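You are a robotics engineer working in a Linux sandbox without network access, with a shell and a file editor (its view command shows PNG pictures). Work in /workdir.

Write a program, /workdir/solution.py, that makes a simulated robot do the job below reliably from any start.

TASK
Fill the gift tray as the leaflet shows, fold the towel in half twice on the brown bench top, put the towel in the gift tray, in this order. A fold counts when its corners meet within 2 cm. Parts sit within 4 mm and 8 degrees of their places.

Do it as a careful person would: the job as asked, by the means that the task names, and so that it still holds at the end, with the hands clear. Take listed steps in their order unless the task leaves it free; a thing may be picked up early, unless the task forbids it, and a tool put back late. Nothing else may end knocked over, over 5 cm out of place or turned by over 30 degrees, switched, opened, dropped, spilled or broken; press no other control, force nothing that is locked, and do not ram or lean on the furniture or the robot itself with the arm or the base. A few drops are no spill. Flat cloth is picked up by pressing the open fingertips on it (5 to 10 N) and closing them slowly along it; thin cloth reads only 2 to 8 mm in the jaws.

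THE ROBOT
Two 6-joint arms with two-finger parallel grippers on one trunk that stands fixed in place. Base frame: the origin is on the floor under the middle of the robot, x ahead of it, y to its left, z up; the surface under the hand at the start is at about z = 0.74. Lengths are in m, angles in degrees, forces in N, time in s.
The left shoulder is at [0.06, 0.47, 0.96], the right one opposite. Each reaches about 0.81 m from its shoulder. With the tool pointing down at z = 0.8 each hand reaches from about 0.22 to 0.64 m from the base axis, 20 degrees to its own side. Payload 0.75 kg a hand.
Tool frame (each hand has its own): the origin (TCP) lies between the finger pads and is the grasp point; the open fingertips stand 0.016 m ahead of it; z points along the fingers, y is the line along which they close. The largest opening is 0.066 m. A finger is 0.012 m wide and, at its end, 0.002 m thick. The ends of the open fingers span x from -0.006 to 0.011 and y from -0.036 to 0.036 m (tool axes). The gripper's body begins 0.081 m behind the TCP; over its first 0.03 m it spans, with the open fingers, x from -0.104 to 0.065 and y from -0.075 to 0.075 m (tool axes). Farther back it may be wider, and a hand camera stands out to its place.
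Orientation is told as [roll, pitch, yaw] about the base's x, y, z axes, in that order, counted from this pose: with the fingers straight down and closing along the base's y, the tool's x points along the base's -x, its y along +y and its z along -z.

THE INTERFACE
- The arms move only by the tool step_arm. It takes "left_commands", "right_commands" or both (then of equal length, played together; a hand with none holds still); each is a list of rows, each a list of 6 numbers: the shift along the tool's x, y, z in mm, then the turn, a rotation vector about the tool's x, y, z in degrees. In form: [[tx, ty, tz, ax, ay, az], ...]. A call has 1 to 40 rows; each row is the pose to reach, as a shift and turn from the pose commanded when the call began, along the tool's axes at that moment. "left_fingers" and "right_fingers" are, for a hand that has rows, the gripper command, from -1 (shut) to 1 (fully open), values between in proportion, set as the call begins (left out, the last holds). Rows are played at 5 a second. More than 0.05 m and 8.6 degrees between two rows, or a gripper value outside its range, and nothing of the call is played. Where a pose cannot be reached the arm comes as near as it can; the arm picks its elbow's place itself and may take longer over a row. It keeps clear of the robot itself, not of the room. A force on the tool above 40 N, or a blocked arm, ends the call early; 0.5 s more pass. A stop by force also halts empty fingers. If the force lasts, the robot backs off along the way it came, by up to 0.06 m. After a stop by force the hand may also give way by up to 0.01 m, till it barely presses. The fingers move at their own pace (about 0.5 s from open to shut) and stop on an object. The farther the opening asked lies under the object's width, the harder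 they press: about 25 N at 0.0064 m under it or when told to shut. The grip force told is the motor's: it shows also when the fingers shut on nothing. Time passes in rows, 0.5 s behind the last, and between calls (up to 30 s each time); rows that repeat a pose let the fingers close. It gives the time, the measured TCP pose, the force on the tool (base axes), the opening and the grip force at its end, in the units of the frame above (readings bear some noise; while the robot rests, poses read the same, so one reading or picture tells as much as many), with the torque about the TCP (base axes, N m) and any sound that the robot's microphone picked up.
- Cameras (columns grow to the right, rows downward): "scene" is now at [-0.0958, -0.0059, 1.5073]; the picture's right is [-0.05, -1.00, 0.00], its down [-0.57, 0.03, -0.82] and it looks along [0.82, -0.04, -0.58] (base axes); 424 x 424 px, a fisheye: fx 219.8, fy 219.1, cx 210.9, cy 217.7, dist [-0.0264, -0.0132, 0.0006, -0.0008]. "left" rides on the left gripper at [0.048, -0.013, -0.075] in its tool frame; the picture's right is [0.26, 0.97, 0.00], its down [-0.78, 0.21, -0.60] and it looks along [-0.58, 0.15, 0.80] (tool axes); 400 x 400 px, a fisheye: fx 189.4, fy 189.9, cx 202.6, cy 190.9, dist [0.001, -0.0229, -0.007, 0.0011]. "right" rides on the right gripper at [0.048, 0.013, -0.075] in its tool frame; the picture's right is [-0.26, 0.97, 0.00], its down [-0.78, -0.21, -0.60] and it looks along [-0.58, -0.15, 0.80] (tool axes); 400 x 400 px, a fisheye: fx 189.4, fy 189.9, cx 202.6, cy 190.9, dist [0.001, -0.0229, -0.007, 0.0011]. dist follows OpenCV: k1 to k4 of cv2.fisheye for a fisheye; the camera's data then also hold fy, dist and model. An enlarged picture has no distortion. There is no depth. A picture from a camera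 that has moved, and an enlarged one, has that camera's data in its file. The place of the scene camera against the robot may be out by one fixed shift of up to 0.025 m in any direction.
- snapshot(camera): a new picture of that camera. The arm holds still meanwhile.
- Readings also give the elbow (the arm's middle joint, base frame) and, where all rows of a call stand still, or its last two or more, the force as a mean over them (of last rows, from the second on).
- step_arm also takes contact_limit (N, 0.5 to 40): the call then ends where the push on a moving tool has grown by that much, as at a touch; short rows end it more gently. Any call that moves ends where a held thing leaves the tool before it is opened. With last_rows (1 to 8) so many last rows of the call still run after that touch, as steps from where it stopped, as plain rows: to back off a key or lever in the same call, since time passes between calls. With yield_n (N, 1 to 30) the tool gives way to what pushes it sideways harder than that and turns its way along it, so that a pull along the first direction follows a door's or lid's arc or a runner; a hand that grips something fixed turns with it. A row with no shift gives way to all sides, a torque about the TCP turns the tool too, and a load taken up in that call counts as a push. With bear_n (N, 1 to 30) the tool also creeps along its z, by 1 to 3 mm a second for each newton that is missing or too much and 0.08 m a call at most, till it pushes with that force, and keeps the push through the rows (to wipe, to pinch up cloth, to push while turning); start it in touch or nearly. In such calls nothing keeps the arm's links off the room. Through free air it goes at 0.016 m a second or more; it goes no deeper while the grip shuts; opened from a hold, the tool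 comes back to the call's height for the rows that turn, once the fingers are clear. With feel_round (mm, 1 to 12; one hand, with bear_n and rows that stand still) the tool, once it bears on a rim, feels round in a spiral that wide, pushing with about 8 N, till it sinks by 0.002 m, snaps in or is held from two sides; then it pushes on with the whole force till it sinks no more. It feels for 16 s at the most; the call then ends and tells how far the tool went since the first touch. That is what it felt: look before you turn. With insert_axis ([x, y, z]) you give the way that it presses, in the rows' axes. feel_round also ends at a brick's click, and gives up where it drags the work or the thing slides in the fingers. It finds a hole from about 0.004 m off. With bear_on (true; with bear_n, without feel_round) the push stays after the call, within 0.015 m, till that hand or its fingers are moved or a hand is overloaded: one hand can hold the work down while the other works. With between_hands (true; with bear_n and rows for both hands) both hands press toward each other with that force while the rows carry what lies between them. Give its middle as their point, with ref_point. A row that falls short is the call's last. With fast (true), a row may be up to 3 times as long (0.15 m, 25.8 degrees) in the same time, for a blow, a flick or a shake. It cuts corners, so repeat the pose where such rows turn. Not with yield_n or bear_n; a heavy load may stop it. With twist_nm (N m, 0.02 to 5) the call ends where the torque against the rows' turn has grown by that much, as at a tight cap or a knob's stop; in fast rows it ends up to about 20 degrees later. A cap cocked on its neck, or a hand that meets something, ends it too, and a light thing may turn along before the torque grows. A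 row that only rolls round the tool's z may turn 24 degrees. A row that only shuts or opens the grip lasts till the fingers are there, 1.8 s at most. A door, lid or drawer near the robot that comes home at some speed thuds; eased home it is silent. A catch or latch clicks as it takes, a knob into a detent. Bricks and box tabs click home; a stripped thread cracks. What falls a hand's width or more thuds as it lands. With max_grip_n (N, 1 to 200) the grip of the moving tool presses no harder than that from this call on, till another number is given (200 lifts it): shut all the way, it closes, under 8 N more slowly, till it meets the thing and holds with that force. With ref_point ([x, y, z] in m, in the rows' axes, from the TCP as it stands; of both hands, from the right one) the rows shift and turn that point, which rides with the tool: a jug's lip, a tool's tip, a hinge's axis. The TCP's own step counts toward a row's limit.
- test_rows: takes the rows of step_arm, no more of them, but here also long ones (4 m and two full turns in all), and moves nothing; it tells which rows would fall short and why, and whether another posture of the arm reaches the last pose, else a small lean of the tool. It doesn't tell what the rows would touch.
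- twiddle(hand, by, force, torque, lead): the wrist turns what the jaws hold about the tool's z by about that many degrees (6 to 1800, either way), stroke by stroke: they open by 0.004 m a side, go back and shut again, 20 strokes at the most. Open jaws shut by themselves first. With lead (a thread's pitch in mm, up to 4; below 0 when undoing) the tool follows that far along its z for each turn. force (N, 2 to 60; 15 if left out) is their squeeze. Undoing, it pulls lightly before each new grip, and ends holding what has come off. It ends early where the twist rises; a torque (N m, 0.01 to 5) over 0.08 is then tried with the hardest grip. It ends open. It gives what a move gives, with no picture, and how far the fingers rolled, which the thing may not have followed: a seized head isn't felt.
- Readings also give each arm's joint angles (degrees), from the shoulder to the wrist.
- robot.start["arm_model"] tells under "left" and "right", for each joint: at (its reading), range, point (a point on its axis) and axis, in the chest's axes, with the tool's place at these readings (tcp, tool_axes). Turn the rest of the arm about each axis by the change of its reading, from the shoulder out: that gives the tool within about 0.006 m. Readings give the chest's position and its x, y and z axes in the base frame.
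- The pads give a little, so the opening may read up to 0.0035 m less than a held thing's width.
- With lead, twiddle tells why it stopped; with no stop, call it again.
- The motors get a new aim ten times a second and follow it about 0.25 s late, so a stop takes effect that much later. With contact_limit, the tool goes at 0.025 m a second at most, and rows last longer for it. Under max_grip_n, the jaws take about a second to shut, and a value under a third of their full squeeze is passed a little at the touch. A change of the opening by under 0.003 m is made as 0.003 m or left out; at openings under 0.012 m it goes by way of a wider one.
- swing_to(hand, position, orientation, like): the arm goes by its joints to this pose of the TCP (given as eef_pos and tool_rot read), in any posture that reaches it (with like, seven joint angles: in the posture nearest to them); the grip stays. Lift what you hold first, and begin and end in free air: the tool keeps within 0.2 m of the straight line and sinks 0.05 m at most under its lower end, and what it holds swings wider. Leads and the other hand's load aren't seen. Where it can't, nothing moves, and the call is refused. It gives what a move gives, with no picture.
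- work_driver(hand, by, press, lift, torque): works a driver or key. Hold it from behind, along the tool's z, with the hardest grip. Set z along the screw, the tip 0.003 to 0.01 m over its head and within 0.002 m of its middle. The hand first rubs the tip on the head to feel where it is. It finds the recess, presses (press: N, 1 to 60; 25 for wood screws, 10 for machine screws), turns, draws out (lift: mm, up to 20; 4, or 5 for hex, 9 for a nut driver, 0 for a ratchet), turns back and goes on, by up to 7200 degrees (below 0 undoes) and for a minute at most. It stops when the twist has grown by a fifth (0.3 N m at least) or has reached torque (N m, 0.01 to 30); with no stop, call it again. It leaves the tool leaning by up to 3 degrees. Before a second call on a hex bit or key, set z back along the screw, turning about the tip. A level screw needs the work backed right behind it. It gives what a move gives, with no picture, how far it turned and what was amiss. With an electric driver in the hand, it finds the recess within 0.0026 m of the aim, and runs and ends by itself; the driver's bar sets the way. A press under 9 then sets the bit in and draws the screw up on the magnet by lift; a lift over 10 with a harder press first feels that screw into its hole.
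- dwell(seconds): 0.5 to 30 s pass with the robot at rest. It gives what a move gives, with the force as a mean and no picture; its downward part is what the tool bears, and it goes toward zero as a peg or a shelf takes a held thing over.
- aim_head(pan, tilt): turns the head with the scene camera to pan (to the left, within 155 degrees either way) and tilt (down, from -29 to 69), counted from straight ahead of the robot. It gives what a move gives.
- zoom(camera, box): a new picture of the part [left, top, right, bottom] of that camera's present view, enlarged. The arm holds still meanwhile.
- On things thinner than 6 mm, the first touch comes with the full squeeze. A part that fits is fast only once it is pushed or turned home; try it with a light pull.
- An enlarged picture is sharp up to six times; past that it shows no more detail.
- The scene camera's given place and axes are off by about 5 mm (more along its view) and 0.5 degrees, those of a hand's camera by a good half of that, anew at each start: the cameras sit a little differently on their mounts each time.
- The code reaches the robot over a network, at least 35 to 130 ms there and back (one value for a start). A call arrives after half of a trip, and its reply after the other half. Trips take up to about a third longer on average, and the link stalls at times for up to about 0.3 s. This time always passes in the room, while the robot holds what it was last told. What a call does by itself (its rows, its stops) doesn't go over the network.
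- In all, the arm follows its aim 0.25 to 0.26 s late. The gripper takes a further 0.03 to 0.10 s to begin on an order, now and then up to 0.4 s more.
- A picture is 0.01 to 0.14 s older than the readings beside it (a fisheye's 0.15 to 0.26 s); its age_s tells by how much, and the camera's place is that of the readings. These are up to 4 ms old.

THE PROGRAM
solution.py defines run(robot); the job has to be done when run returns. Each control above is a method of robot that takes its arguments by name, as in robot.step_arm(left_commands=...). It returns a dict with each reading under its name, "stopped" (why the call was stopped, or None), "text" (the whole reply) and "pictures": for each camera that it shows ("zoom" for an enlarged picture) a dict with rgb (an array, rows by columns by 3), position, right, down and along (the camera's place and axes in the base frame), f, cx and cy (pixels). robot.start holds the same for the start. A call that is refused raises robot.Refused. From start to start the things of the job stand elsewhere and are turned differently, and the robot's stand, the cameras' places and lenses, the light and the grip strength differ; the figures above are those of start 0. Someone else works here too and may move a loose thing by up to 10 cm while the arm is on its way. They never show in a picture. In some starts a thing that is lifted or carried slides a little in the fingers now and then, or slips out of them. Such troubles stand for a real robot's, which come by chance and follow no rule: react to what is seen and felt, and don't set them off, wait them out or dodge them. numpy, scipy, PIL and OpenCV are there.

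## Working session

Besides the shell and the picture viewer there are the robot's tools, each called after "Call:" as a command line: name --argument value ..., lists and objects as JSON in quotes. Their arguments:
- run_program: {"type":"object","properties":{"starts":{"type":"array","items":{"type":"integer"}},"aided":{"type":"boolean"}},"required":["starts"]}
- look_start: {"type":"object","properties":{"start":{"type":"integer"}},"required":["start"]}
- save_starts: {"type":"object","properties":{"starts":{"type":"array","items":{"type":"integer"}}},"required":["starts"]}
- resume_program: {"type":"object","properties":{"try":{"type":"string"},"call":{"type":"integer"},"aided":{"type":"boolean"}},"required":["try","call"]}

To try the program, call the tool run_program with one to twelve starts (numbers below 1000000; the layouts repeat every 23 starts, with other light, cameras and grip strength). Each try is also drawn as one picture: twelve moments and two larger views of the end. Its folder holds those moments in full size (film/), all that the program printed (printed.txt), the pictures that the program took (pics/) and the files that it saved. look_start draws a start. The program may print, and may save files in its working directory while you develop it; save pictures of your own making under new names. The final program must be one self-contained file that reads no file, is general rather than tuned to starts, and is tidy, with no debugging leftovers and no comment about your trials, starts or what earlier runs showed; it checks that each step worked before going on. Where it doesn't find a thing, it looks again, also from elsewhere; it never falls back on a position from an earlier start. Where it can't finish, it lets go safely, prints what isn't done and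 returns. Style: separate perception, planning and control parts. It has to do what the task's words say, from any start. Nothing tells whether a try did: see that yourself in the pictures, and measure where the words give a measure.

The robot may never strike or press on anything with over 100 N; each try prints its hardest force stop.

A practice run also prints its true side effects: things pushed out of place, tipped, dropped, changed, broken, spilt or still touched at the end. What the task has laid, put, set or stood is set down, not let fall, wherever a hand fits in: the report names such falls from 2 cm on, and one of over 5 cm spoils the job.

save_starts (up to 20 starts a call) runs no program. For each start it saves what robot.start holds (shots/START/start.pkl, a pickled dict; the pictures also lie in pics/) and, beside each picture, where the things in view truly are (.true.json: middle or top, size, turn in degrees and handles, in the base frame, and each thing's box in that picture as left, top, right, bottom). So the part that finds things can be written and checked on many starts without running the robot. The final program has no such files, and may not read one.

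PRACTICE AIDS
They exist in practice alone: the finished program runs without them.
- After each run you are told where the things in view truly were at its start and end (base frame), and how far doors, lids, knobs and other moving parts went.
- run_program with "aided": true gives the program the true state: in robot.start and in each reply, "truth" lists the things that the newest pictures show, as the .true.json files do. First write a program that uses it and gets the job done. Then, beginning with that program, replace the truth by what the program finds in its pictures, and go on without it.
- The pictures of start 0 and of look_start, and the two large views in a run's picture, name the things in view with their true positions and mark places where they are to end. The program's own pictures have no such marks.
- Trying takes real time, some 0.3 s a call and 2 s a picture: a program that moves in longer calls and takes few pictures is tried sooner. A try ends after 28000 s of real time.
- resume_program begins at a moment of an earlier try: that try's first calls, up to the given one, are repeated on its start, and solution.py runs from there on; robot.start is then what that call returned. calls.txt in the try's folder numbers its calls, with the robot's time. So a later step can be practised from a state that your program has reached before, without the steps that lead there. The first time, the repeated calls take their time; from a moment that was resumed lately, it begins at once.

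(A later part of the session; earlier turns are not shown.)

View /workdir/view/a.png

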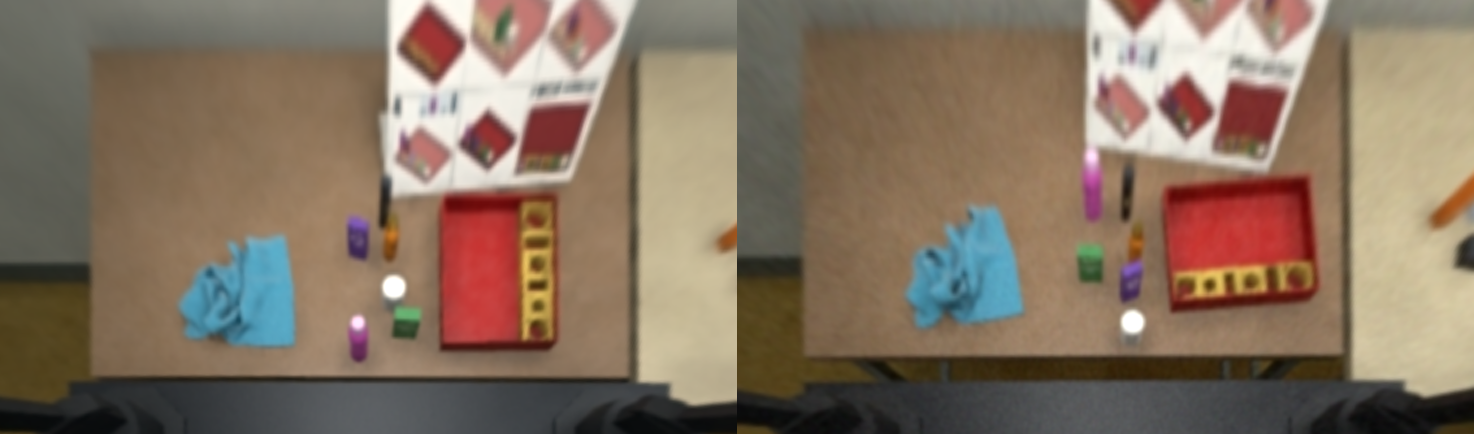

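```bash
cd /workdir && ls && wc -l src/*.py tools/*.py && cat build.sh && cat src/00_head.py src/10_geometry.py src/20_models.py
```

```text
build.sh
exp
pics
runs
shots
solution.py
src
start0
tools
view
   12 src/00_head.py
  127 src/10_geometry.py
  361 src/20_models.py
  349 src/30_perception.py
   72 src/35_calibration.py
  273 src/50_planning.py
  127 src/60_control.py
  154 src/65_looking.py
  209 src/70_filling.py
    9 src/90_run.py
   87 src/99_dev.py
   34 tools/armerr.py
   25 tools/armfit.py
   98 tools/bundle.py
   37 tools/dev.py
   12 tools/lag.py
   11 tools/logs.py
   15 tools/mont.py
   20 tools/plans.py
   28 tools/servo.py
   21 tools/sheet.py
 2081 total
cd /workdir && cat src/*.py "$@" > solution.py && python3 -c "import solution" && wc -l solution.py
"""Fills the gift tray, folds the towel in half twice on the bench and lays it in the tray."""

import copy
import dataclasses
import functools
import itertools
from dataclasses import dataclass

import cv2
import numpy as np
from scipy.optimize import least_squares
from scipy.spatial.transform import Rotation


# ======================================================================================
# Geometry
# ======================================================================================

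BENCH_Z = 0.74
UP = np.array([0.0, 0.0, 1.0])
TOOL_DOWN = np.diag([-1.0, 1.0, -1.0])


def unit(vectors):
    vectors = np.asarray(vectors, float)
    return vectors / np.maximum(np.linalg.norm(vectors, axis=-1, keepdims=True), 1e-12)


def ramp(value, low, high):
    """0 at `low`, 1 at `high`, linear between; `high` may be the smaller."""
    return np.clip((value - low) / (high - low), 0.0, 1.0)


def wrap(angle, period=2 * np.pi):
    return (angle + period / 2) % period - period / 2


def bearing(vector):
    return float(np.arctan2(vector[1], vector[0]))


def heading(angle):
    return np.array([np.cos(angle), np.sin(angle), 0.0])


def rotation(vector):
    return cv2.Rodrigues(np.asarray(vector, float))[0]


def rotation_vector(matrix):
    return Rotation.from_matrix(matrix).as_rotvec()


def about_x(angle):
    c, s = np.cos(angle), np.sin(angle)
    return np.array([[1.0, 0.0, 0.0], [0.0, c, -s], [0.0, s, c]])


def about_y(angle):
    c, s = np.cos(angle), np.sin(angle)
    return np.array([[c, 0.0, s], [0.0, 1.0, 0.0], [-s, 0.0, c]])


def about_z(angle):
    c, s = np.cos(angle), np.sin(angle)
    return np.array([[c, -s, 0.0], [s, c, 0.0], [0.0, 0.0, 1.0]])


def frame(position=(0.0, 0.0, 0.0), axes=None):
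    pose = np.eye(4)
    pose[:3, 3] = position
    if axes is not None:
        pose[:3, :3] = axes
    return pose


def inverse(pose):
    return frame(-pose[:3, :3].T @ pose[:3, 3], pose[:3, :3].T)


def apply(pose, points):
    return np.asarray(points) @ pose[:3, :3].T + pose[:3, 3]


def shifted(pose, shift):
    return frame(pose[:3, 3] + shift, pose[:3, :3])


def nudged(pose, change):
    """The pose shifted by change[:3] and turned about its origin by change[3:]."""
    return frame(pose[:3, 3] + change[:3], rotation(change[3:]) @ pose[:3, :3])


def difference(goal, pose):
    """The change that nudges `pose` into `goal`."""
    return np.r_[goal[:3, 3] - pose[:3, 3], rotation_vector(goal[:3, :3] @ pose[:3, :3].T)]


def yaw_of(pose):
    return bearing(pose[:3, 0])


def levelled(pose):
    """The pose set upright on the bench."""
    return frame([pose[0, 3], pose[1, 3], BENCH_Z], about_z(yaw_of(pose)))


def tool_axes(yaw, tilt=0.0, spin=0.0):
    """Fingers down, spun about themselves, then leaning by `tilt` toward the bearing `yaw`."""
    return about_z(yaw) @ about_y(-tilt) @ about_z(spin) @ TOOL_DOWN


def box_corners(low, high):
    return np.array(list(itertools.product(*zip(low, high))), float)


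def between(start, end, count):
    """`count` points spread evenly between two points, without the ends."""
    start, end = np.asarray(start, float), np.asarray(end, float)
    return start + ((np.arange(count) + 0.5) / count)[:, None] * (end - start)


def circle(count):
    angles = np.linspace(0.0, 2 * np.pi, count, endpoint=False)
    return np.c_[np.cos(angles), np.sin(angles), np.zeros(count)]


def slab_distance(excess):
    """Signed distance from a solid, given how far a point exceeds each of its bounds."""
    return np.linalg.norm(np.maximum(excess, 0.0), axis=-1) + np.minimum(excess.max(-1), 0.0)


def cross2(a, b):
    return a[..., 0] * b[..., 1] - a[..., 1] * b[..., 0]


def inside_convex(polygon, points):
    turns = cross2(np.roll(polygon, -1, axis=0) - polygon, points[:, None] - polygon)
    return np.all(turns >= 0, axis=1) | np.all(turns <= 0, axis=1)


# ======================================================================================
# Models: the robot and the things of the job
# ======================================================================================

HANDS = ("left", "right")
SIDE = {"left": 1.0, "right": -1.0}
FULL_OPENING = 0.066


class Chain:
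    """Kinematics of one arm: waist, shoulder, elbow and a spherical wrist (radians)."""

    UPPER, FORE, HAND = 0.3059, 0.3, 0.1997
    UPPER_RISE = np.arctan2(0.3, 0.06)
    MOUNT = np.array([[0.0, 0.0, 1.0], [0.0, 1.0, 0.0], [-1.0, 0.0, 0.0]])
    LIMITS = np.radians([[-170, 170], [-100, 67], [22, 160], [-120, 120], [10, 122], [-168, 168]])

    def __init__(self, hand):
        self.sign = -SIDE[hand]
        self.shoulder = np.array([0.06, 0.47 * SIDE[hand], 0.96])

    def links(self, q):
        """Elbow, wrist and tool pose at these joint angles."""
        waist = about_z(self.sign * q[0])
        elbow = self.shoulder + self.UPPER * (waist @ about_y(q[1] - self.UPPER_RISE))[:, 0]
        axes = waist @ about_y(q[1] + q[2] - np.pi / 2)
        wrist = elbow + self.FORE * axes[:, 0]
        axes = axes @ about_x(self.sign * q[3]) @ about_y(q[4]) @ about_x(self.sign * q[5])
        return elbow, wrist, frame(wrist + self.HAND * axes[:, 0], axes @ self.MOUNT)

    def forward(self, q):
        return self.links(q)[2]

    def backward(self, pose):
        """Joint angles for a tool pose; the arm stretches toward one that is too far."""
        wrist = pose[:3, 3] - self.HAND * pose[:3, 2] - self.shoulder
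        span = min(np.linalg.norm(wrist), self.UPPER + self.FORE - 1e-6)
        azimuth, rise = bearing(wrist), np.arctan2(wrist[2], np.hypot(wrist[0], wrist[1]))
        excess = self.UPPER ** 2 - self.FORE ** 2
        upper = rise + np.arccos(min(1.0, (span ** 2 + excess) / (2 * self.UPPER * span)))
        fore = rise - np.arccos(min(1.0, (span ** 2 - excess) / (2 * self.FORE * span)))
        turn = (about_z(azimuth) @ about_y(-fore)).T @ pose[:3, :3] @ self.MOUNT.T
        return np.array([self.sign * azimuth, self.UPPER_RISE - upper,
                         np.pi / 2 - self.UPPER_RISE + upper - fore,
                         self.sign * np.arctan2(turn[1, 0], -turn[2, 0]),
                         np.arccos(np.clip(turn[0, 0], -1.0, 1.0)),
                         self.sign * np.arctan2(turn[0, 1], turn[0, 2])])

    def margin(self, q):
        """How far the joints stay from their limits; below 0 the posture is out of reach."""
        return float(min((q - self.LIMITS[:, 0]).min(), (self.LIMITS[:, 1] - q).min()))

    def limited(self, q):
        return np.clip(q, self.LIMITS[:, 0] + 0.05, self.LIMITS[:, 1] - 0.05)


CHAINS = {hand: Chain(hand) for hand in HANDS}

# One finger as (tool x, distance outward from the jaw's face, tool z) in mm: blade and root.
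FINGER = [np.array(piece) / 1000 for piece in (
    [(10, 0, 16), (-4, 0, 18), (10, 3, 16), (-4, 3, 18), (-27, 5, -55), (-27, 12, -55),
     (20, 4, -42), (22, 27, -42), (0, 28, -55)],
    [(26, 5, -44), (28, 31, -42), (26, 5, -60), (28, 33, -60), (-27, 5, -55), (-27, 30, -55),
     (-14, 3, -74), (-14, 34, -74), (14, 3, -74), (14, 34, -74)])]


# The gripper's rail, its bracket and its camera.
BODY = [box_corners([-0.040, -0.077, -0.125], [0.040, 0.077, -0.078]),
        box_corners([-0.106, -0.030, -0.160], [-0.040, 0.030, -0.081]),
        box_corners([0.035, -0.030, -0.110], [0.065, 0.030, -0.070])]
WRIST_RADIUS = 0.045


def finger_pieces(opening):
    """Convex pieces of both fingers in the tool frame."""
    return [(piece + [0.0, opening / 2, 0.0]) * [1.0, side, 1.0]
            for side in (-1.0, 1.0) for piece in FINGER]


def scattered(piece, spacing):
    """Points about `spacing` apart that fill a convex piece, its corners among them."""
    points = np.vstack([piece, *(between(a, b, 1 + int(np.linalg.norm(a - b) / spacing))
                                 for a, b in itertools.combinations(piece, 2))])
    return points[np.unique(np.round(points / spacing), axis=0, return_index=True)[1]]


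@functools.cache
def gripper_points(opening):
    """Points on the gripper in the tool frame."""
    return np.vstack([*(scattered(piece, 0.007) for piece in finger_pieces(opening)),
                      *(scattered(piece, 0.013) for piece in BODY)])


def arm_pieces(hand, joints, opening):
    """Convex pieces that together cover an arm, in the base frame."""
    chain = CHAINS[hand]
    elbow, wrist, tool = chain.links(joints)
    knob = WRIST_RADIUS * np.vstack([np.eye(3), -np.eye(3)])
    spine = [chain.shoulder - 0.2 * UP, chain.shoulder, elbow, wrist, apply(tool, [0.0, 0.0, -0.13])]
    return [apply(tool, piece) for piece in finger_pieces(opening) + BODY] + [
        np.vstack([a + knob, b + knob]) for a, b in itertools.pairwise(spine)]


@dataclass
class Edges:
    """Points on a model's edges, each with its direction and the side that it bounds."""
    points: np.ndarray
    along: np.ndarray
    inward: np.ndarray
    kind: np.ndarray

    def subset(self, keep):
        return Edges(self.points[keep], self.along[keep], self.inward[keep], self.kind[keep])


class Part:
    """A part of the gift set. Its frame lies in the middle of its foot, z along its height."""

    def __init__(self, name, colour, pocket, grips, *, profile=None, size=None):
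        self.name, self.colour, self.pocket, self.grips = name, colour, pocket, grips
        self.round = profile is not None
        if self.round:
            self.profile = [np.array(piece) / 1000 for piece in profile]
            self.pieces = [np.vstack([radius * circle(40) + z * UP for z, radius in piece])
                           for piece in self.profile]
        else:
            self.pieces = [box_corners([-size[0] / 2, -size[1] / 2, 0.0],
                                       [size[0] / 2, size[1] / 2, size[2]])]
        self.cloud = np.vstack(self.pieces)
        self.half = self.cloud[:, :2].max(0)
        self.height = self.cloud[:, 2].max()
        self.radius = np.linalg.norm(self.cloud[:, :2], axis=1).max()
        self.middle = UP * self.height / 2
        self.bounds = box_corners(self.cloud.min(0), self.cloud.max(0))

    def edges(self, eye, spacing=0.002):
        """The outline as seen from `eye` (in the part's frame)."""
        view = unit(self.middle - eye)
        across = unit(np.cross(view, UP if abs(view[2]) < 0.9 else [1.0, 0.0, 0.0]))
        plane = np.array([across, np.cross(view, across)])

        def flat(points):
            depth = np.maximum((points - eye) @ view, 1e-3)
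            return ((points - eye) @ plane.T / depth[:, None]).astype(np.float32)

        hulls = [piece[cv2.convexHull(flat(piece), returnPoints=False)[:, 0]]
                 for piece in self.pieces]
        found = []
        for hull in hulls:
            sides = np.roll(hull, -1, axis=0) - hull
            ends = np.cumsum(np.linalg.norm(sides, axis=1))
            marks = np.arange(spacing / 2, ends[-1], spacing)
            index = np.searchsorted(ends, marks)
            along = unit(sides[index])
            points = hull[index] + sides[index] - along * (ends[index] - marks)[:, None]
            inward = unit(np.cross(along, points - eye))
            inward *= np.sign(np.sum(inward * (hull.mean(0) - points), axis=1))[:, None]
            keep = np.ones(len(points), bool)
            for other in hulls:
                if other is not hull:
                    keep &= ~inside_convex(flat(other), flat(points - 0.001 * inward))
            found.append((points[keep], along[keep], inward[keep], np.zeros(keep.sum(), int)))
        return Edges(*map(np.concatenate, zip(*found)))

    def patches(self, eye):
        """Points that should show a colour (weight above 0) or not (below 0)."""
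        edges = self.edges(eye, 0.005)
        depth = 0.4 * self.half.min()
        points = np.vstack([edges.points + edges.inward * step * depth for step in (0.7, 1.8, -1)])
        return [(self.colour, points, np.repeat([0.6, 0.6, -0.8], len(edges.points)))]

    def contrast(self, view, lines, kind):
        """How much each step along the search lines (outside to inside) looks like the outline."""
        light = sample(view.light, lines)
        change = np.gradient(light, axis=1) / (0.15 + light.mean(1, keepdims=True))
        own = sample(view.colour(self.colour), lines)
        inner, outer = (running_mean(own, offset) for offset in (5, -5))
        return np.linalg.norm(change, axis=2) * inner * (1.0 - 0.8 * outer)

    def distance(self, points):
        """Distance of points (in the part's frame) from its surface, below 0 inside."""
        if self.round:
            radial = np.hypot(points[..., 0], points[..., 1])
            return np.min([slab_distance(np.stack(
                [radial - np.interp(points[..., 2], *piece.T), piece[0, 0] - points[..., 2],
                 points[..., 2] - piece[-1, 0]], -1)) for piece in self.profile], axis=0)
        return slab_distance(np.abs(points - self.middle) - [*self.half, self.height / 2])


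# In the leaflet's order, each with its pocket's place along the tray's row and the heights at
# which it can be gripped. Profiles are (z, radius) in mm.
PARTS = (
    Part("shampoo bar box", "green", -0.0654, (0.056, 0.065), size=(0.054, 0.025, 0.070)),
    Part("hair mask jar", "white", -0.1217, (0.049,),
         profile=[[(0, 23.5), (2, 25), (48, 25), (50, 23.5)]]),
    Part("hair tie box", "purple", 0.0290, (0.064, 0.075), size=(0.042, 0.020, 0.080)),
    Part("hair oil bottle", "orange", -0.0177, (0.055, 0.086),
         profile=[[(0, 14.5), (2, 16), (62, 16), (71, 9)], [(71, 10.5), (90, 10.5), (91, 9.5)]]),
    Part("hair mist bottle", "black", 0.0748, (0.072, 0.092),
         profile=[[(0, 11), (2, 12), (70, 12), (97, 11.5), (98, 10.5)]]),
    Part("conditioner bottle", "pink", 0.1267, (0.077, 0.111),
         profile=[[(0, 18.5), (2, 20), (86, 20), (96, 11)], [(96, 13), (117, 13), (118, 12)]]),
)


class UpperPart:
    """What stands out of the tray of a part in its pocket."""

    def __init__(self, part):
        self.part, self.contrast = part, part.contrast

    def edges(self, eye):
        edges = self.part.edges(eye)
        return edges.subset(edges.points[:, 2] > 0.038)


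class Leaflet(Part):
    """The leaflet's front sheet, which leans back on the far side of the bench."""

    LEAN = np.radians(20.0)

    def __init__(self):
        super().__init__("leaflet", "paper", None, (), size=(0.002, 0.42, 0.295))

    def edges(self, eye, spacing=0.01):
        return super().edges(eye, spacing)

    def patches(self, eye):
        edges = self.edges(eye, 0.025)
        points = np.vstack([edges.points + edges.inward * step for step in (0.01, 0.04, -0.02)])
        return [(self.colour, points, np.repeat([1.0, 0.6, -0.6], len(edges.points)))]

    def distance(self, points):
        return super().distance(np.concatenate([np.minimum(points[..., :1], 0.0),
                                                points[..., 1:]], -1))


LEAFLET = Leaflet()


class Tray:
    """The gift tray. Its frame lies in the middle of its foot; the row of pockets is at -x."""

    HALF = np.array([0.125, 0.160])
    INNER = HALF - 0.004
    HEIGHT, FLOOR = 0.040, 0.004
    ROW_X, ROW_FRONT, ROW_TOP, POCKET_TOP = -0.088, -0.055, 0.0262, 0.0282
    PLAY = 0.0026
    BAY = np.array([(ROW_FRONT + INNER[0]) / 2, 0.0, FLOOR])
    TOP, FOOT, SHELL, RIM = range(4)

    def __init__(self):
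        self.pieces = [box_corners([*-self.HALF, 0.0], [*self.HALF, self.HEIGHT])]
        self.middle, self.bounds = UP * self.HEIGHT / 2, self.pieces[0]
        self._lines = []
        for part in PARTS:
            self._add_pocket(part)
        self._add_row()
        self._add_walls()
        *fields, self._faces = map(np.concatenate, zip(*self._lines))
        self._edges = Edges(*fields)

    def seat(self, part):
        """The pose of a part in its pocket."""
        return frame([self.ROW_X, part.pocket, self.FLOOR])

    def _add(self, points, along, inward, kind, face=UP):
        self._lines.append((points, *(np.broadcast_to(v, points.shape) for v in (along, inward)),
                            np.full(len(points), kind), np.broadcast_to(face, points.shape)))

    def _add_line(self, start, end, spacing, inward, kind, face=UP):
        way = np.subtract(end, start)
        self._add(between(start, end, int(np.linalg.norm(way) / spacing)), unit(way),
                  inward, kind, face)

    def _add_pocket(self, part):
        centre = np.array([self.ROW_X, part.pocket, self.POCKET_TOP])
        if part.round:
            out = circle(40)
            self._add(centre + (part.radius + self.PLAY) * out, np.cross(UP, out), out, self.TOP)
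            return
        for axis, sign in itertools.product((0, 1), (-1, 1)):
            out, way = sign * np.eye(3)[axis], np.eye(3)[1 - axis] * part.half[1 - axis]
            middle = centre + out * (part.half[axis] + self.PLAY)
            self._add_line(middle - way, middle + way, 0.003, out, self.TOP)

    def _add_row(self):
        x, y, _ = np.eye(3)
        back, end = -self.INNER[0], self.INNER[1]
        for low, high, raised in ((-152, -92, False), (-84, -47, True), (-39, 2, False),
                                  (10, 48, True), (56, 152, False)):
            z = self.POCKET_TOP if raised else self.ROW_TOP
            for at, inward, face in ((self.ROW_FRONT, -x, UP), (back, x, x)):
                self._add_line((at, low / 1000, z), (at, high / 1000, z), 0.004,
                               inward, self.TOP, face)
        for sign in (-1, 1):
            self._add_line((back + 0.003, sign * end, self.ROW_TOP),
                           (self.ROW_FRONT - 0.003, sign * end, self.ROW_TOP), 0.005,
                           -sign * y, self.TOP, -sign * y)

    def _add_walls(self):
        for axis, sign in itertools.product((0, 1), (-1, 1)):
            out, way = sign * np.eye(3)[axis], np.eye(3)[1 - axis] * (self.INNER[1 - axis] - 0.002)
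            outer, inner, top = out * self.HALF[axis], out * self.INNER[axis], UP * self.HEIGHT
            for middle, inward, kind, face in ((outer + top, -out, self.SHELL, -out),
                                               (outer, UP, self.FOOT, out),
                                               (inner + top, out, self.RIM, -out)):
                self._add_line(middle - way, middle + way, 0.006, inward, kind, face)

    def _over_walls(self, points, eye):
        """Which points the walls leave in sight of `eye`."""
        sight = eye - points
        rise = (self.HEIGHT - points[:, 2]) / np.maximum(sight[:, 2], 1e-6)
        crossing = np.abs(points + sight * rise[:, None])[:, :2]
        within = np.all(np.abs(points[:, :2]) < self.HALF - 0.001, axis=1)
        return ~within | np.all(crossing < self.INNER + 0.0005, axis=1) | (rise < 1e-6)

    def edges(self, eye):
        facing = np.sum(unit(eye - self._edges.points) * self._faces, axis=1) > 0.08
        return self._edges.subset(facing & self._over_walls(self._edges.points, eye))

    def patches(self, eye):
        def grid(xs, ys, z):
            points = np.array(list(itertools.product(xs, ys, [z])))
            return points[self._over_walls(points, eye)]

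        span = np.linspace(-0.148, 0.148, 16)
        row = grid([-0.114, -0.088, -0.062], span, self.ROW_TOP)
        bay = grid(np.linspace(-0.025, 0.11, 5), span[::2], self.HEIGHT / 2)
        shell = self.edges(eye)
        shell = shell.subset(np.isin(shell.kind, (self.SHELL, self.FOOT)))
        shell = shell.subset(slice(None, None, 3))
        inside, outside = (shell.points + step * shell.inward for step in (0.005, -0.012))
        return [("yellow", np.vstack([row, bay]), np.repeat([2.0, -1.0], [len(row), len(bay)])),
                ("red", np.vstack([bay, inside, outside]),
                 np.repeat([1.0, 1.0, -1.5], [len(bay), len(inside), len(outside)]))]

    def contrast(self, view, lines, kind):
        r, g, b = np.moveaxis(sample(view.light, lines), 2, 0)
        kind = kind[:, None]
        signal = np.select([kind == self.TOP, kind == self.SHELL], [g, 0.4 * r - 1.6 * g], 0.5 * r)
        signal = signal / (0.3 + np.mean(0.3 * r + g, axis=1, keepdims=True))
        signal = np.where(kind == self.FOOT, 2 * r / (r + 3 * g + 0.02), signal)
        own = np.where(kind == self.TOP, sample(view.colour("yellow"), lines),
                       sample(view.colour("red"), lines))
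        return 2 * np.gradient(signal, axis=1) * ramp(running_mean(own, 3), 0.1, 0.5)

    def distance(self, points):
        """Distance of points (in the tray's frame) from its walls, floor and row of pockets."""
        flat = np.abs(points[..., :2])
        outside = slab_distance(np.concatenate([flat - self.HALF,
                                                points[..., 2:] - self.HEIGHT], -1))
        walls = np.maximum(outside, (self.INNER - flat).min(-1))
        row = slab_distance(np.stack([points[..., 0] - self.ROW_FRONT,
                                      points[..., 2] - self.POCKET_TOP], -1))
        return np.minimum(walls, np.maximum(outside, np.minimum(row, points[..., 2] - self.FLOOR)))


TRAY = Tray()
```

```bash
cd /workdir && cat src/30_perception.py src/35_calibration.py
```

```text
# ======================================================================================
# Perception: pictures, colours and model fitting
# ======================================================================================

BENCH_COLOUR = np.array([1.22, 1.0, 0.78], np.float32)
BENCH_SPOTS = np.array(list(itertools.product(np.arange(0.30, 0.74, 0.01),
                                              np.arange(-0.48, 0.53, 0.01), [BENCH_Z])))

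# colour: (hue, its full and its vanishing tolerance, where its saturation begins and is full)
HUES = {"red": (0, 10, 17, 0.30, 0.45), "yellow": (42, 13, 20, 0.46, 0.58),
        "green": (125, 30, 50, 0.15, 0.30), "purple": (270, 14, 22, 0.25, 0.40),
        "orange": (34, 14, 20, 0.52, 0.68), "pink": (312, 20, 28, 0.10, 0.22),
        "blue": (193, 22, 40, 0.12, 0.30), "brown": (28, 12, 20, 0.14, 0.22)}


def sample(image, points):
    points = np.asarray(points, np.float32)
    return cv2.remap(image, points[..., 0], points[..., 1], cv2.INTER_LINEAR,
                     borderMode=cv2.BORDER_CONSTANT)


def running_mean(profiles, offset):
    """The mean over a short stretch that lies `offset` steps further along each profile."""
    size = abs(offset) + 3
    kernel = np.zeros((1, 2 * size + 1), np.float32)
    kernel[0, size + offset - 2:size + offset + 3] = 0.2
    return cv2.filter2D(profiles, -1, kernel, borderType=cv2.BORDER_REPLICATE)


def disc(radius):
    return cv2.getStructuringElement(cv2.MORPH_ELLIPSE, (2 * int(radius) + 1,) * 2)


def reported_pose(picture):
    axes = np.array([picture["right"], picture["down"], picture["along"]], float).T
    return frame(picture["position"], Rotation.from_matrix(axes).as_matrix())


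class View:
    """A picture with its lens and the believed pose of its camera. The bench has brightness 1."""

    def __init__(self, picture, pose, balance=None):
        self.pose, self.reported = pose, reported_pose(picture)
        self.focal = np.array([picture["f"], picture.get("fy", picture["f"])], float)
        self.centre = np.array([picture["cx"], picture["cy"]], float)
        self.lens = np.array(picture["dist"]) if picture.get("model") == "fisheye" else None
        raw = cv2.GaussianBlur(np.asarray(picture["rgb"], np.float32), (0, 0), 0.7)
        self.size = np.array(raw.shape[1::-1])
        self.open = np.ones(raw.shape[:2], np.float32)
        if self.lens is not None:
            rows, columns = np.indices(raw.shape[:2])
            self.open[np.hypot(columns - self.centre[0], rows - self.centre[1])
                      > 0.96 * self.focal[0]] = 0.0
        self.balance = self._bench_colour(raw, balance)
        self.rgb = raw * (BENCH_COLOUR / self.balance)
        self.light = cv2.GaussianBlur((np.asarray(picture["rgb"], np.float32)
                                       * (BENCH_COLOUR / self.balance)) ** 2.2, (0, 0), 0.7)
        self._colours = {}

    def _bench_colour(self, raw, known):
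        at = self.project(BENCH_SPOTS)[None]
        seen = sample(raw, at)[0][sample(self.open, at)[0] > 0.99]
        r, g, b = (seen + 1.0).T
        seen = seen[(g > 35) & (r > 0.98 * g) & (r < 1.45 * g) & (b > 0.62 * g) & (b < 0.93 * g)]
        if len(seen) > (10 if known is None else 150):
            measured = np.median(seen, axis=0)
            return measured if known is None else known * measured[1] / known[1]
        return BENCH_COLOUR * float(np.median(raw)) if known is None else known

    @property
    def eye(self):
        return self.pose[:3, 3]

    def pixels(self, local):
        """Pixels of points given in the camera's frame; those behind it land far outside."""
        flat, depth = local[..., :2], local[..., 2:]
        if self.lens is None:
            return self.centre + self.focal * flat / np.maximum(depth, 1e-4)
        radius = np.maximum(np.linalg.norm(flat, axis=-1, keepdims=True), 1e-9)
        angle = np.arctan2(radius, depth)
        bend = 1.0 + np.polyval([*self.lens[::-1], 0.0], np.minimum(angle, 1.2) ** 2)
        return self.centre + self.focal * flat / radius * angle * bend

    def project(self, points):
        return self.pixels(apply(inverse(self.pose), points))

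    def rays(self, pixels):
        flat = (np.asarray(pixels, float) - self.centre) / self.focal
        if self.lens is None:
            local = np.concatenate([flat, np.ones_like(flat[..., :1])], -1)
        else:
            bent = angle = np.maximum(np.linalg.norm(flat, axis=-1, keepdims=True), 1e-9)
            for _ in range(6):
                angle = bent / (1.0 + np.polyval([*self.lens[::-1], 0.0], angle ** 2))
            local = np.concatenate([flat / bent * np.sin(angle), np.cos(angle)], -1)
        return unit(local) @ self.pose[:3, :3].T

    def on_level(self, pixels, z):
        """Where the pixels' rays meet the level plane at height z."""
        rays = self.rays(pixels)
        return self.eye + rays * (z - self.eye[2]) / np.minimum(rays[..., 2:], -1e-3)

    def colour(self, name):
        """For each pixel, from 0 to 1, how well it has the named colour."""
        if name not in self._colours:
            hue, saturation, value = cv2.split(cv2.cvtColor(self.rgb, cv2.COLOR_RGB2HSV))
            if name == "white":
                match = ramp(saturation, 0.27, 0.17) * ramp(value, 0.45, 0.7)
            elif name == "paper":
                match = ramp(saturation, 0.27, 0.17) * ramp(value, 1.5, 2.0)
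            elif name == "black":
                match = ramp(value, 0.80, 0.55) * ramp(value * saturation, 0.22, 0.12)
            else:
                middle, near, far, faint, full = HUES[name]
                match = (ramp(np.abs(wrap(hue - middle, 360.0)), far, near)
                         * ramp(saturation, faint, full) * ramp(value, 0.15, 0.3))
            self._colours[name] = match.astype(np.float32)
        return self._colours[name]

    def cover(self, pieces, margin=0):
        """The mask of convex pieces, given as points in the base frame."""
        mask = np.zeros(self.open.shape, np.uint8)
        for piece in pieces:
            local = apply(inverse(self.pose), piece)
            if self.lens is not None and len(piece) < 20:
                local = np.vstack([local, *((a + b) / 2 for a, b in
                                            itertools.combinations(local, 2))])
            local = local[unit(local)[:, 2] > 0.1]
            if len(local) > 2:
                cv2.fillConvexPoly(mask, cv2.convexHull(np.int32(self.pixels(local) * 4)), 1,
                                   shift=2)
        return (cv2.dilate(mask, disc(margin)) if margin >= 1 else mask) > 0

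    def without(self, pieces, angle):
        """This view with the pieces masked out, by a margin of `angle` radians."""
        other = copy.copy(self)
        other.open = self.open * ~self.cover(pieces, angle * self.focal[0])
        return other


@dataclass
class Fit:
    """A model's pose as fitted to pictures."""
    pose: np.ndarray
    values: np.ndarray
    information: np.ndarray
    matched: int
    expected: int

    @property
    def support(self):
        return self.matched / max(self.expected, 1)


def placed(model, pose):
    return [apply(pose, piece) for piece in model.pieces]


def search_pose(view, model, place, spread, seed=0):
    """Coarse alignment by colour: the values for `place` whose patches agree best."""
    rng = np.random.default_rng(seed)
    to_camera = inverse(view.pose)
    middle = np.zeros(len(spread))
    patches = model.patches(apply(inverse(place(middle)), view.eye))
    maps = {name: cv2.GaussianBlur((view.colour(name) - 0.4) * view.open, (0, 0), 1.2)
            for name, _, _ in patches}
    scatter = np.eye(len(spread))
    for count in (400, 200, 120, 120):
        trials = np.vstack([middle, middle + rng.normal(size=(count, len(spread))) @ scatter])
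        poses = np.array([to_camera @ place(trial * spread) for trial in trials])
        score = -0.004 * np.sum(trials ** 2, axis=1)
        total = sum(np.abs(weights).sum() for _, _, weights in patches)
        for name, points, weights in patches:
            local = points @ poses[:, :3, :3].transpose(0, 2, 1) + poses[:, None, :3, 3]
            score = score + 4 * sample(maps[name], view.pixels(local)) @ weights / total
        best = trials[np.argsort(-score)[:max(12, count // 14)]]
        middle = best[0]
        scatter = np.linalg.cholesky(np.cov(best.T) + 0.003 * np.eye(len(spread))).T
    return middle * spread


def match_edges(view, model, pose, reach):
    """Looks across each modelled edge for the real one, up to `reach` pixels away.

    Returns the matched model points, the pixels found, the normals, and how many were in sight.
    """
    edges = model.edges(apply(inverse(pose), view.eye))
    at, ahead, inside = (view.project(apply(pose, edges.points + 1e-4 * step))
                         for step in (0.0, edges.along, edges.inward))
    normal = unit((ahead - at)[:, ::-1] * [-1.0, 1.0])
    normal *= np.sign(np.sum(normal * (inside - at), axis=1))[:, None]
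    seen = sample(view.open, at[None])[0] > 0.99 if len(at) else np.zeros(0, bool)
    if not seen.any():
        return edges.points[seen], at[seen], normal[seen], 0
    edges, at, normal = edges.subset(seen), at[seen], normal[seen]
    steps = np.arange(-reach - 4.0, reach + 4.01, 0.5)
    lines = at[:, None] + steps[:, None] * normal[:, None]
    strength = cv2.GaussianBlur(model.contrast(view, lines, edges.kind).astype(np.float32),
                                (7, 1), 1.2)
    before, here, after = strength[:, :-2], strength[:, 1:-1], strength[:, 2:]
    peak = (here >= before) & (here > after) & (here > 0.02) & (np.abs(steps[1:-1]) <= reach)
    peak &= sample(view.open, lines[:, 1:-1]) > 0.99
    merit = np.sqrt(np.maximum(here, 0.0)) * peak * np.exp(-0.6 * (steps[1:-1] / reach) ** 2)
    found = peak.any(1)
    rows, best = np.flatnonzero(found), np.argmax(merit, axis=1)[found]
    a, b, c = before[rows, best], here[rows, best], after[rows, best]
    offset = steps[best + 1] + 0.25 * (a - c) / np.minimum(a - 2 * b + c, -1e-9)
    return edges.points[found], at[found] + offset[:, None] * normal[found], normal[found], len(at)


def fit_pose(views, model, place, spread, start=None, reaches=(8, 5, 3, 2.5)):
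    """Fits the values of `place` (a function that gives a pose) to the model's edges.

    The values are expected near 0, within `spread`. `reaches` are pixels of a hand's fisheye.
    """
    spread = np.asarray(spread, float)
    values = np.zeros(len(spread)) if start is None else np.array(start, float)
    scales = [min(2.0, np.sqrt(view.focal[0] / 190.0)) for view in views]
    information, errors, expected = np.zeros((len(spread),) * 2), np.zeros(0), 0
    for reach in reaches:
        matches = [match_edges(view, model, place(values), reach * scale)
                   for view, scale in zip(views, scales)]
        expected = sum(match[3] for match in matches)

        def misses(trial):
            pose = place(trial)
            return np.concatenate([
                np.sum((view.project(apply(pose, points)) - pixels) * normals, axis=1) / scale
                for view, scale, (points, pixels, normals, _) in zip(views, scales, matches)])

        errors = misses(values)
        slopes = np.array([(misses(values + step) - errors) / 1e-3
                           for step in np.diag(spread) * 1e-3]).T
        change = np.zeros(len(spread))
        for softness in (reach / 2, reach / 3, reach / 4, reach / 5, reach / 5):
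            weights = 1.0 / (1.0 + ((errors + slopes @ change) / softness) ** 2) / (1 + softness) ** 2
            information = slopes.T @ (slopes * weights[:, None])
            change = -np.linalg.solve(information + np.eye(len(spread)),
                                      slopes.T @ (weights * errors) + values / spread)
        values = values + change * spread
        errors = errors + slopes @ change
    return Fit(place(values), values, information / np.outer(spread, spread),
               int(np.sum(np.abs(errors) < 0.9)), expected)


def blobs(view, colour):
    """The patches of a colour as (area, middle pixel), largest first."""
    mask = np.uint8(view.colour(colour) * view.open > 0.5)
    mask = cv2.morphologyEx(cv2.morphologyEx(mask, cv2.MORPH_CLOSE, disc(1)),
                            cv2.MORPH_OPEN, disc(1 + view.focal[0] // 500))
    _, _, stats, middles = cv2.connectedComponentsWithStats(mask)
    return sorted(zip(stats[1:, cv2.CC_STAT_AREA], middles[1:]), key=lambda blob: -blob[0])


def standing_at(pose):
    """A `place` that slides and turns a pose on the bench."""
    return lambda v: nudged(pose, [v[0], v[1], 0.0, 0.0, 0.0, v[2]])


def swaying(pose, eye):
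    """A `place` that moves a pose as an error of the camera at `eye` would."""
    relative = shifted(pose, -eye)
    return lambda v: frame(eye + v[:3], rotation(v[3:])) @ relative


def spot_tray(view):
    """The tray's rough pose from its colours, or None."""
    patches = blobs(view, "red")
    if not patches:
        return None
    middle = view.on_level(patches[0][1], BENCH_Z + 0.02) * [1.0, 1.0, 0.0] + BENCH_Z * UP
    best = None
    for yaw in np.radians(np.arange(0, 360, 45)):
        place = standing_at(frame(middle - 0.02 * heading(yaw), about_z(yaw)))
        spread = np.array([0.025, 0.025, 0.3])
        fit = fit_pose([view], TRAY, place, spread, search_pose(view, TRAY, place, spread), (4, 3))
        if best is None or fit.matched > best.matched:
            best = fit
    return best.pose


def sight_tray(views, guess, shift, turn):
    """Fits the tray freely, for a camera that may be off by `shift` and `turn`; or None."""
    place = swaying(guess, views[0].eye)
    spread = np.repeat([shift, turn], 3)
    fit = fit_pose(views, TRAY, place, spread, reaches=(6, 4, 3, 2.5, 2.5))
    for seed in range(4):
        if fit.support > 0.82:
            break
        other = fit_pose(views, TRAY, place, spread,
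                         search_pose(views[0], TRAY, place, spread, seed), (10, 8, 6, 4, 3, 2.5, 2.5))
        fit = max(fit, other, key=lambda each: each.matched)
    return fit if fit.support > 0.66 and fit.matched > 50 else None


def spot_leaflet(view):
    """The pose of the leaflet's sheet, or None."""
    spread = np.array([0.05, 0.08, 0.12])
    fits = []
    for y in np.arange(-0.45, 0.2, 0.15):
        place = standing_at(frame([0.72, y, BENCH_Z], about_y(LEAFLET.LEAN)))
        fits.append(fit_pose([view], LEAFLET, place, spread,
                             search_pose(view, LEAFLET, place, spread), (6, 4, 3)))
    best = max(fits, key=lambda fit: fit.matched)
    return best.pose if best.support > 0.4 else None


def column_scores(view, part, spots):
    """How much the view looks as if the part stood at each spot, whatever its turn."""
    ahead = unit((spots - view.eye) * [1.0, 1.0, 0.0])
    axes = np.stack([ahead, np.cross(UP, ahead), np.broadcast_to(UP, ahead.shape)], 1)
    heights = np.linspace(0.08, 0.95, 5) * part.height
    core, beyond = 0.5 * part.half.min(), part.radius + 0.006
    inside = [(0.0, side * core, z) for z in heights for side in (-1, 1)]
    outside = [(0.0, side * beyond, z) for z in heights[::2] for side in (-1, 1)]
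    outside += [(beyond, 0.0, part.height), (-beyond, 0.0, 0.0)] * 2
    colour = view.colour(part.colour) * view.open
    scores = np.zeros(len(spots))
    for at in range(0, len(spots), 20000):
        some = slice(at, at + 20000)
        seen = sample(colour, view.project(spots[some, None] + np.array(inside + outside)
                                           @ axes[some]))
        scores[some] = seen[:, :len(inside)].mean(1) - seen[:, len(inside):].mean(1)
    return scores


def fit_standing(view, part, guess, turns=(0.0,)):
    """Fits a part that stands on the bench near `guess`, trying these turns."""
    spread = [0.01, 0.01, 1e-6 if part.round else 0.5]
    fits = [fit_pose([view], part, standing_at(guess), spread, [0.0, 0.0, turn], (5, 4, 3, 2.5, 2.5))
            for turn in (turns[:1] if part.round else turns)]
    return max(fits, key=lambda fit: fit.support)


def spot_standing(view, part, spots):
    """The best fit of a part standing at one of the spots, or None."""
    scores = column_scores(view, part, spots)
    best = None
    for _ in range(3):
        top = np.argmax(scores)
        if scores[top] < 0.3 or best is not None and best.support > 0.7:
            break
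        fit = fit_standing(view, part, frame(spots[top]), np.radians(np.arange(-75, 90, 30)))
        if best is None or fit.support > best.support:
            best = fit
        scores[np.linalg.norm(spots - spots[top], axis=1) < 0.02] = 0.0
    return best if best is not None and best.support > 0.4 and best.matched > 20 else None


# ======================================================================================
# Perception: where the arms and cameras truly are
# ======================================================================================

class Calibration:
    """The errors of both arms and all cameras, found from their views of the tray."""

    # joint offsets, shift of the arm's base, shift and turn of its camera
    ARM_SPREAD = np.r_[np.radians([1.5, 1.0, 1.0, 3.0, 3.0, 3.0]), [0.006] * 3,
                       [0.003, 0.003, 0.004], np.radians([0.3] * 3)]
    SCENE_SPREAD = np.r_[[0.015] * 3, np.radians([0.5] * 3)]
    SPREADS = {"left": ARM_SPREAD, "right": ARM_SPREAD, "scene": SCENE_SPREAD,
               "tray": np.array([0.05, 0.05, 0.2])}
    VIEW_ERROR = np.r_[[0.0007] * 3, np.radians([0.15] * 3)]
    POSTURES = np.radians([[0, 20, 100, 0, 60, 0], [50, 40, 70, 0, 60, 50]])

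    def __init__(self, mounts):
        self.mounts = mounts
        self.errors = {name: np.zeros(len(spread)) for name, spread in self.SPREADS.items()}
        self.sightings = []
        self.tray_guess = None

    def tool(self, hand, joints):
        """The true tool pose at these joint readings."""
        error = self.errors[hand]
        return shifted(CHAINS[hand].forward(joints + error[:6]), error[6:9])

    def joints(self, hand, tool):
        """The joint readings at this true tool pose."""
        error = self.errors[hand]
        return CHAINS[hand].backward(shifted(tool, -error[6:9])) - error[:6]

    def mount(self, hand):
        return nudged(self.mounts[hand], self.errors[hand][9:])

    def camera(self, name, reported):
        """The true pose of a camera whose pose is reported so."""
        if name == "scene":
            return nudged(reported, self.errors[name])
        joints = CHAINS[name].backward(reported @ inverse(self.mounts[name]))
        return self.tool(name, joints) @ self.mount(name)

    @property
    def tray(self):
        return standing_at(self.tray_guess)(self.errors["tray"])

    def restart(self, tray_guess):
        self.sightings, self.tray_guess = [], tray_guess
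        self.errors["tray"] = np.zeros(3)

    def add(self, camera, view, fit):
        """Takes in a free fit of the tray (see sight_tray) to a camera's view."""
        doubt = 4 * np.linalg.inv(fit.information + np.eye(6)) + np.diag(self.VIEW_ERROR ** 2)
        self.sightings.append((camera, view.reported, inverse(fit.pose) @ view.pose,
                               np.linalg.inv(np.linalg.cholesky(doubt))))
        names = ["tray", *{sighting[0]: None for sighting in self.sightings}]
        spread = np.concatenate([self.SPREADS[name] for name in names])
        cuts = np.cumsum([len(self.SPREADS[name]) for name in names])[:-1]

        def misses(scaled):
            self.errors.update(zip(names, np.split(scaled * spread, cuts)))
            seen = [weight @ difference(self.camera(name, reported), self.tray @ relative)
                    for name, reported, relative, weight in self.sightings]
            tips = [(self.tool(hand, q) - CHAINS[hand].forward(q))[:3, 3] / 0.007
                    for hand in HANDS if hand in names for q in self.POSTURES]
            return np.concatenate([scaled, *tips, *(miss / (1 + miss @ miss / 40) ** 0.25
                                                    for miss in seen)])

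        start = np.concatenate([self.errors[name] for name in names]) / spread
        misses(least_squares(misses, start, max_nfev=6).x)
```

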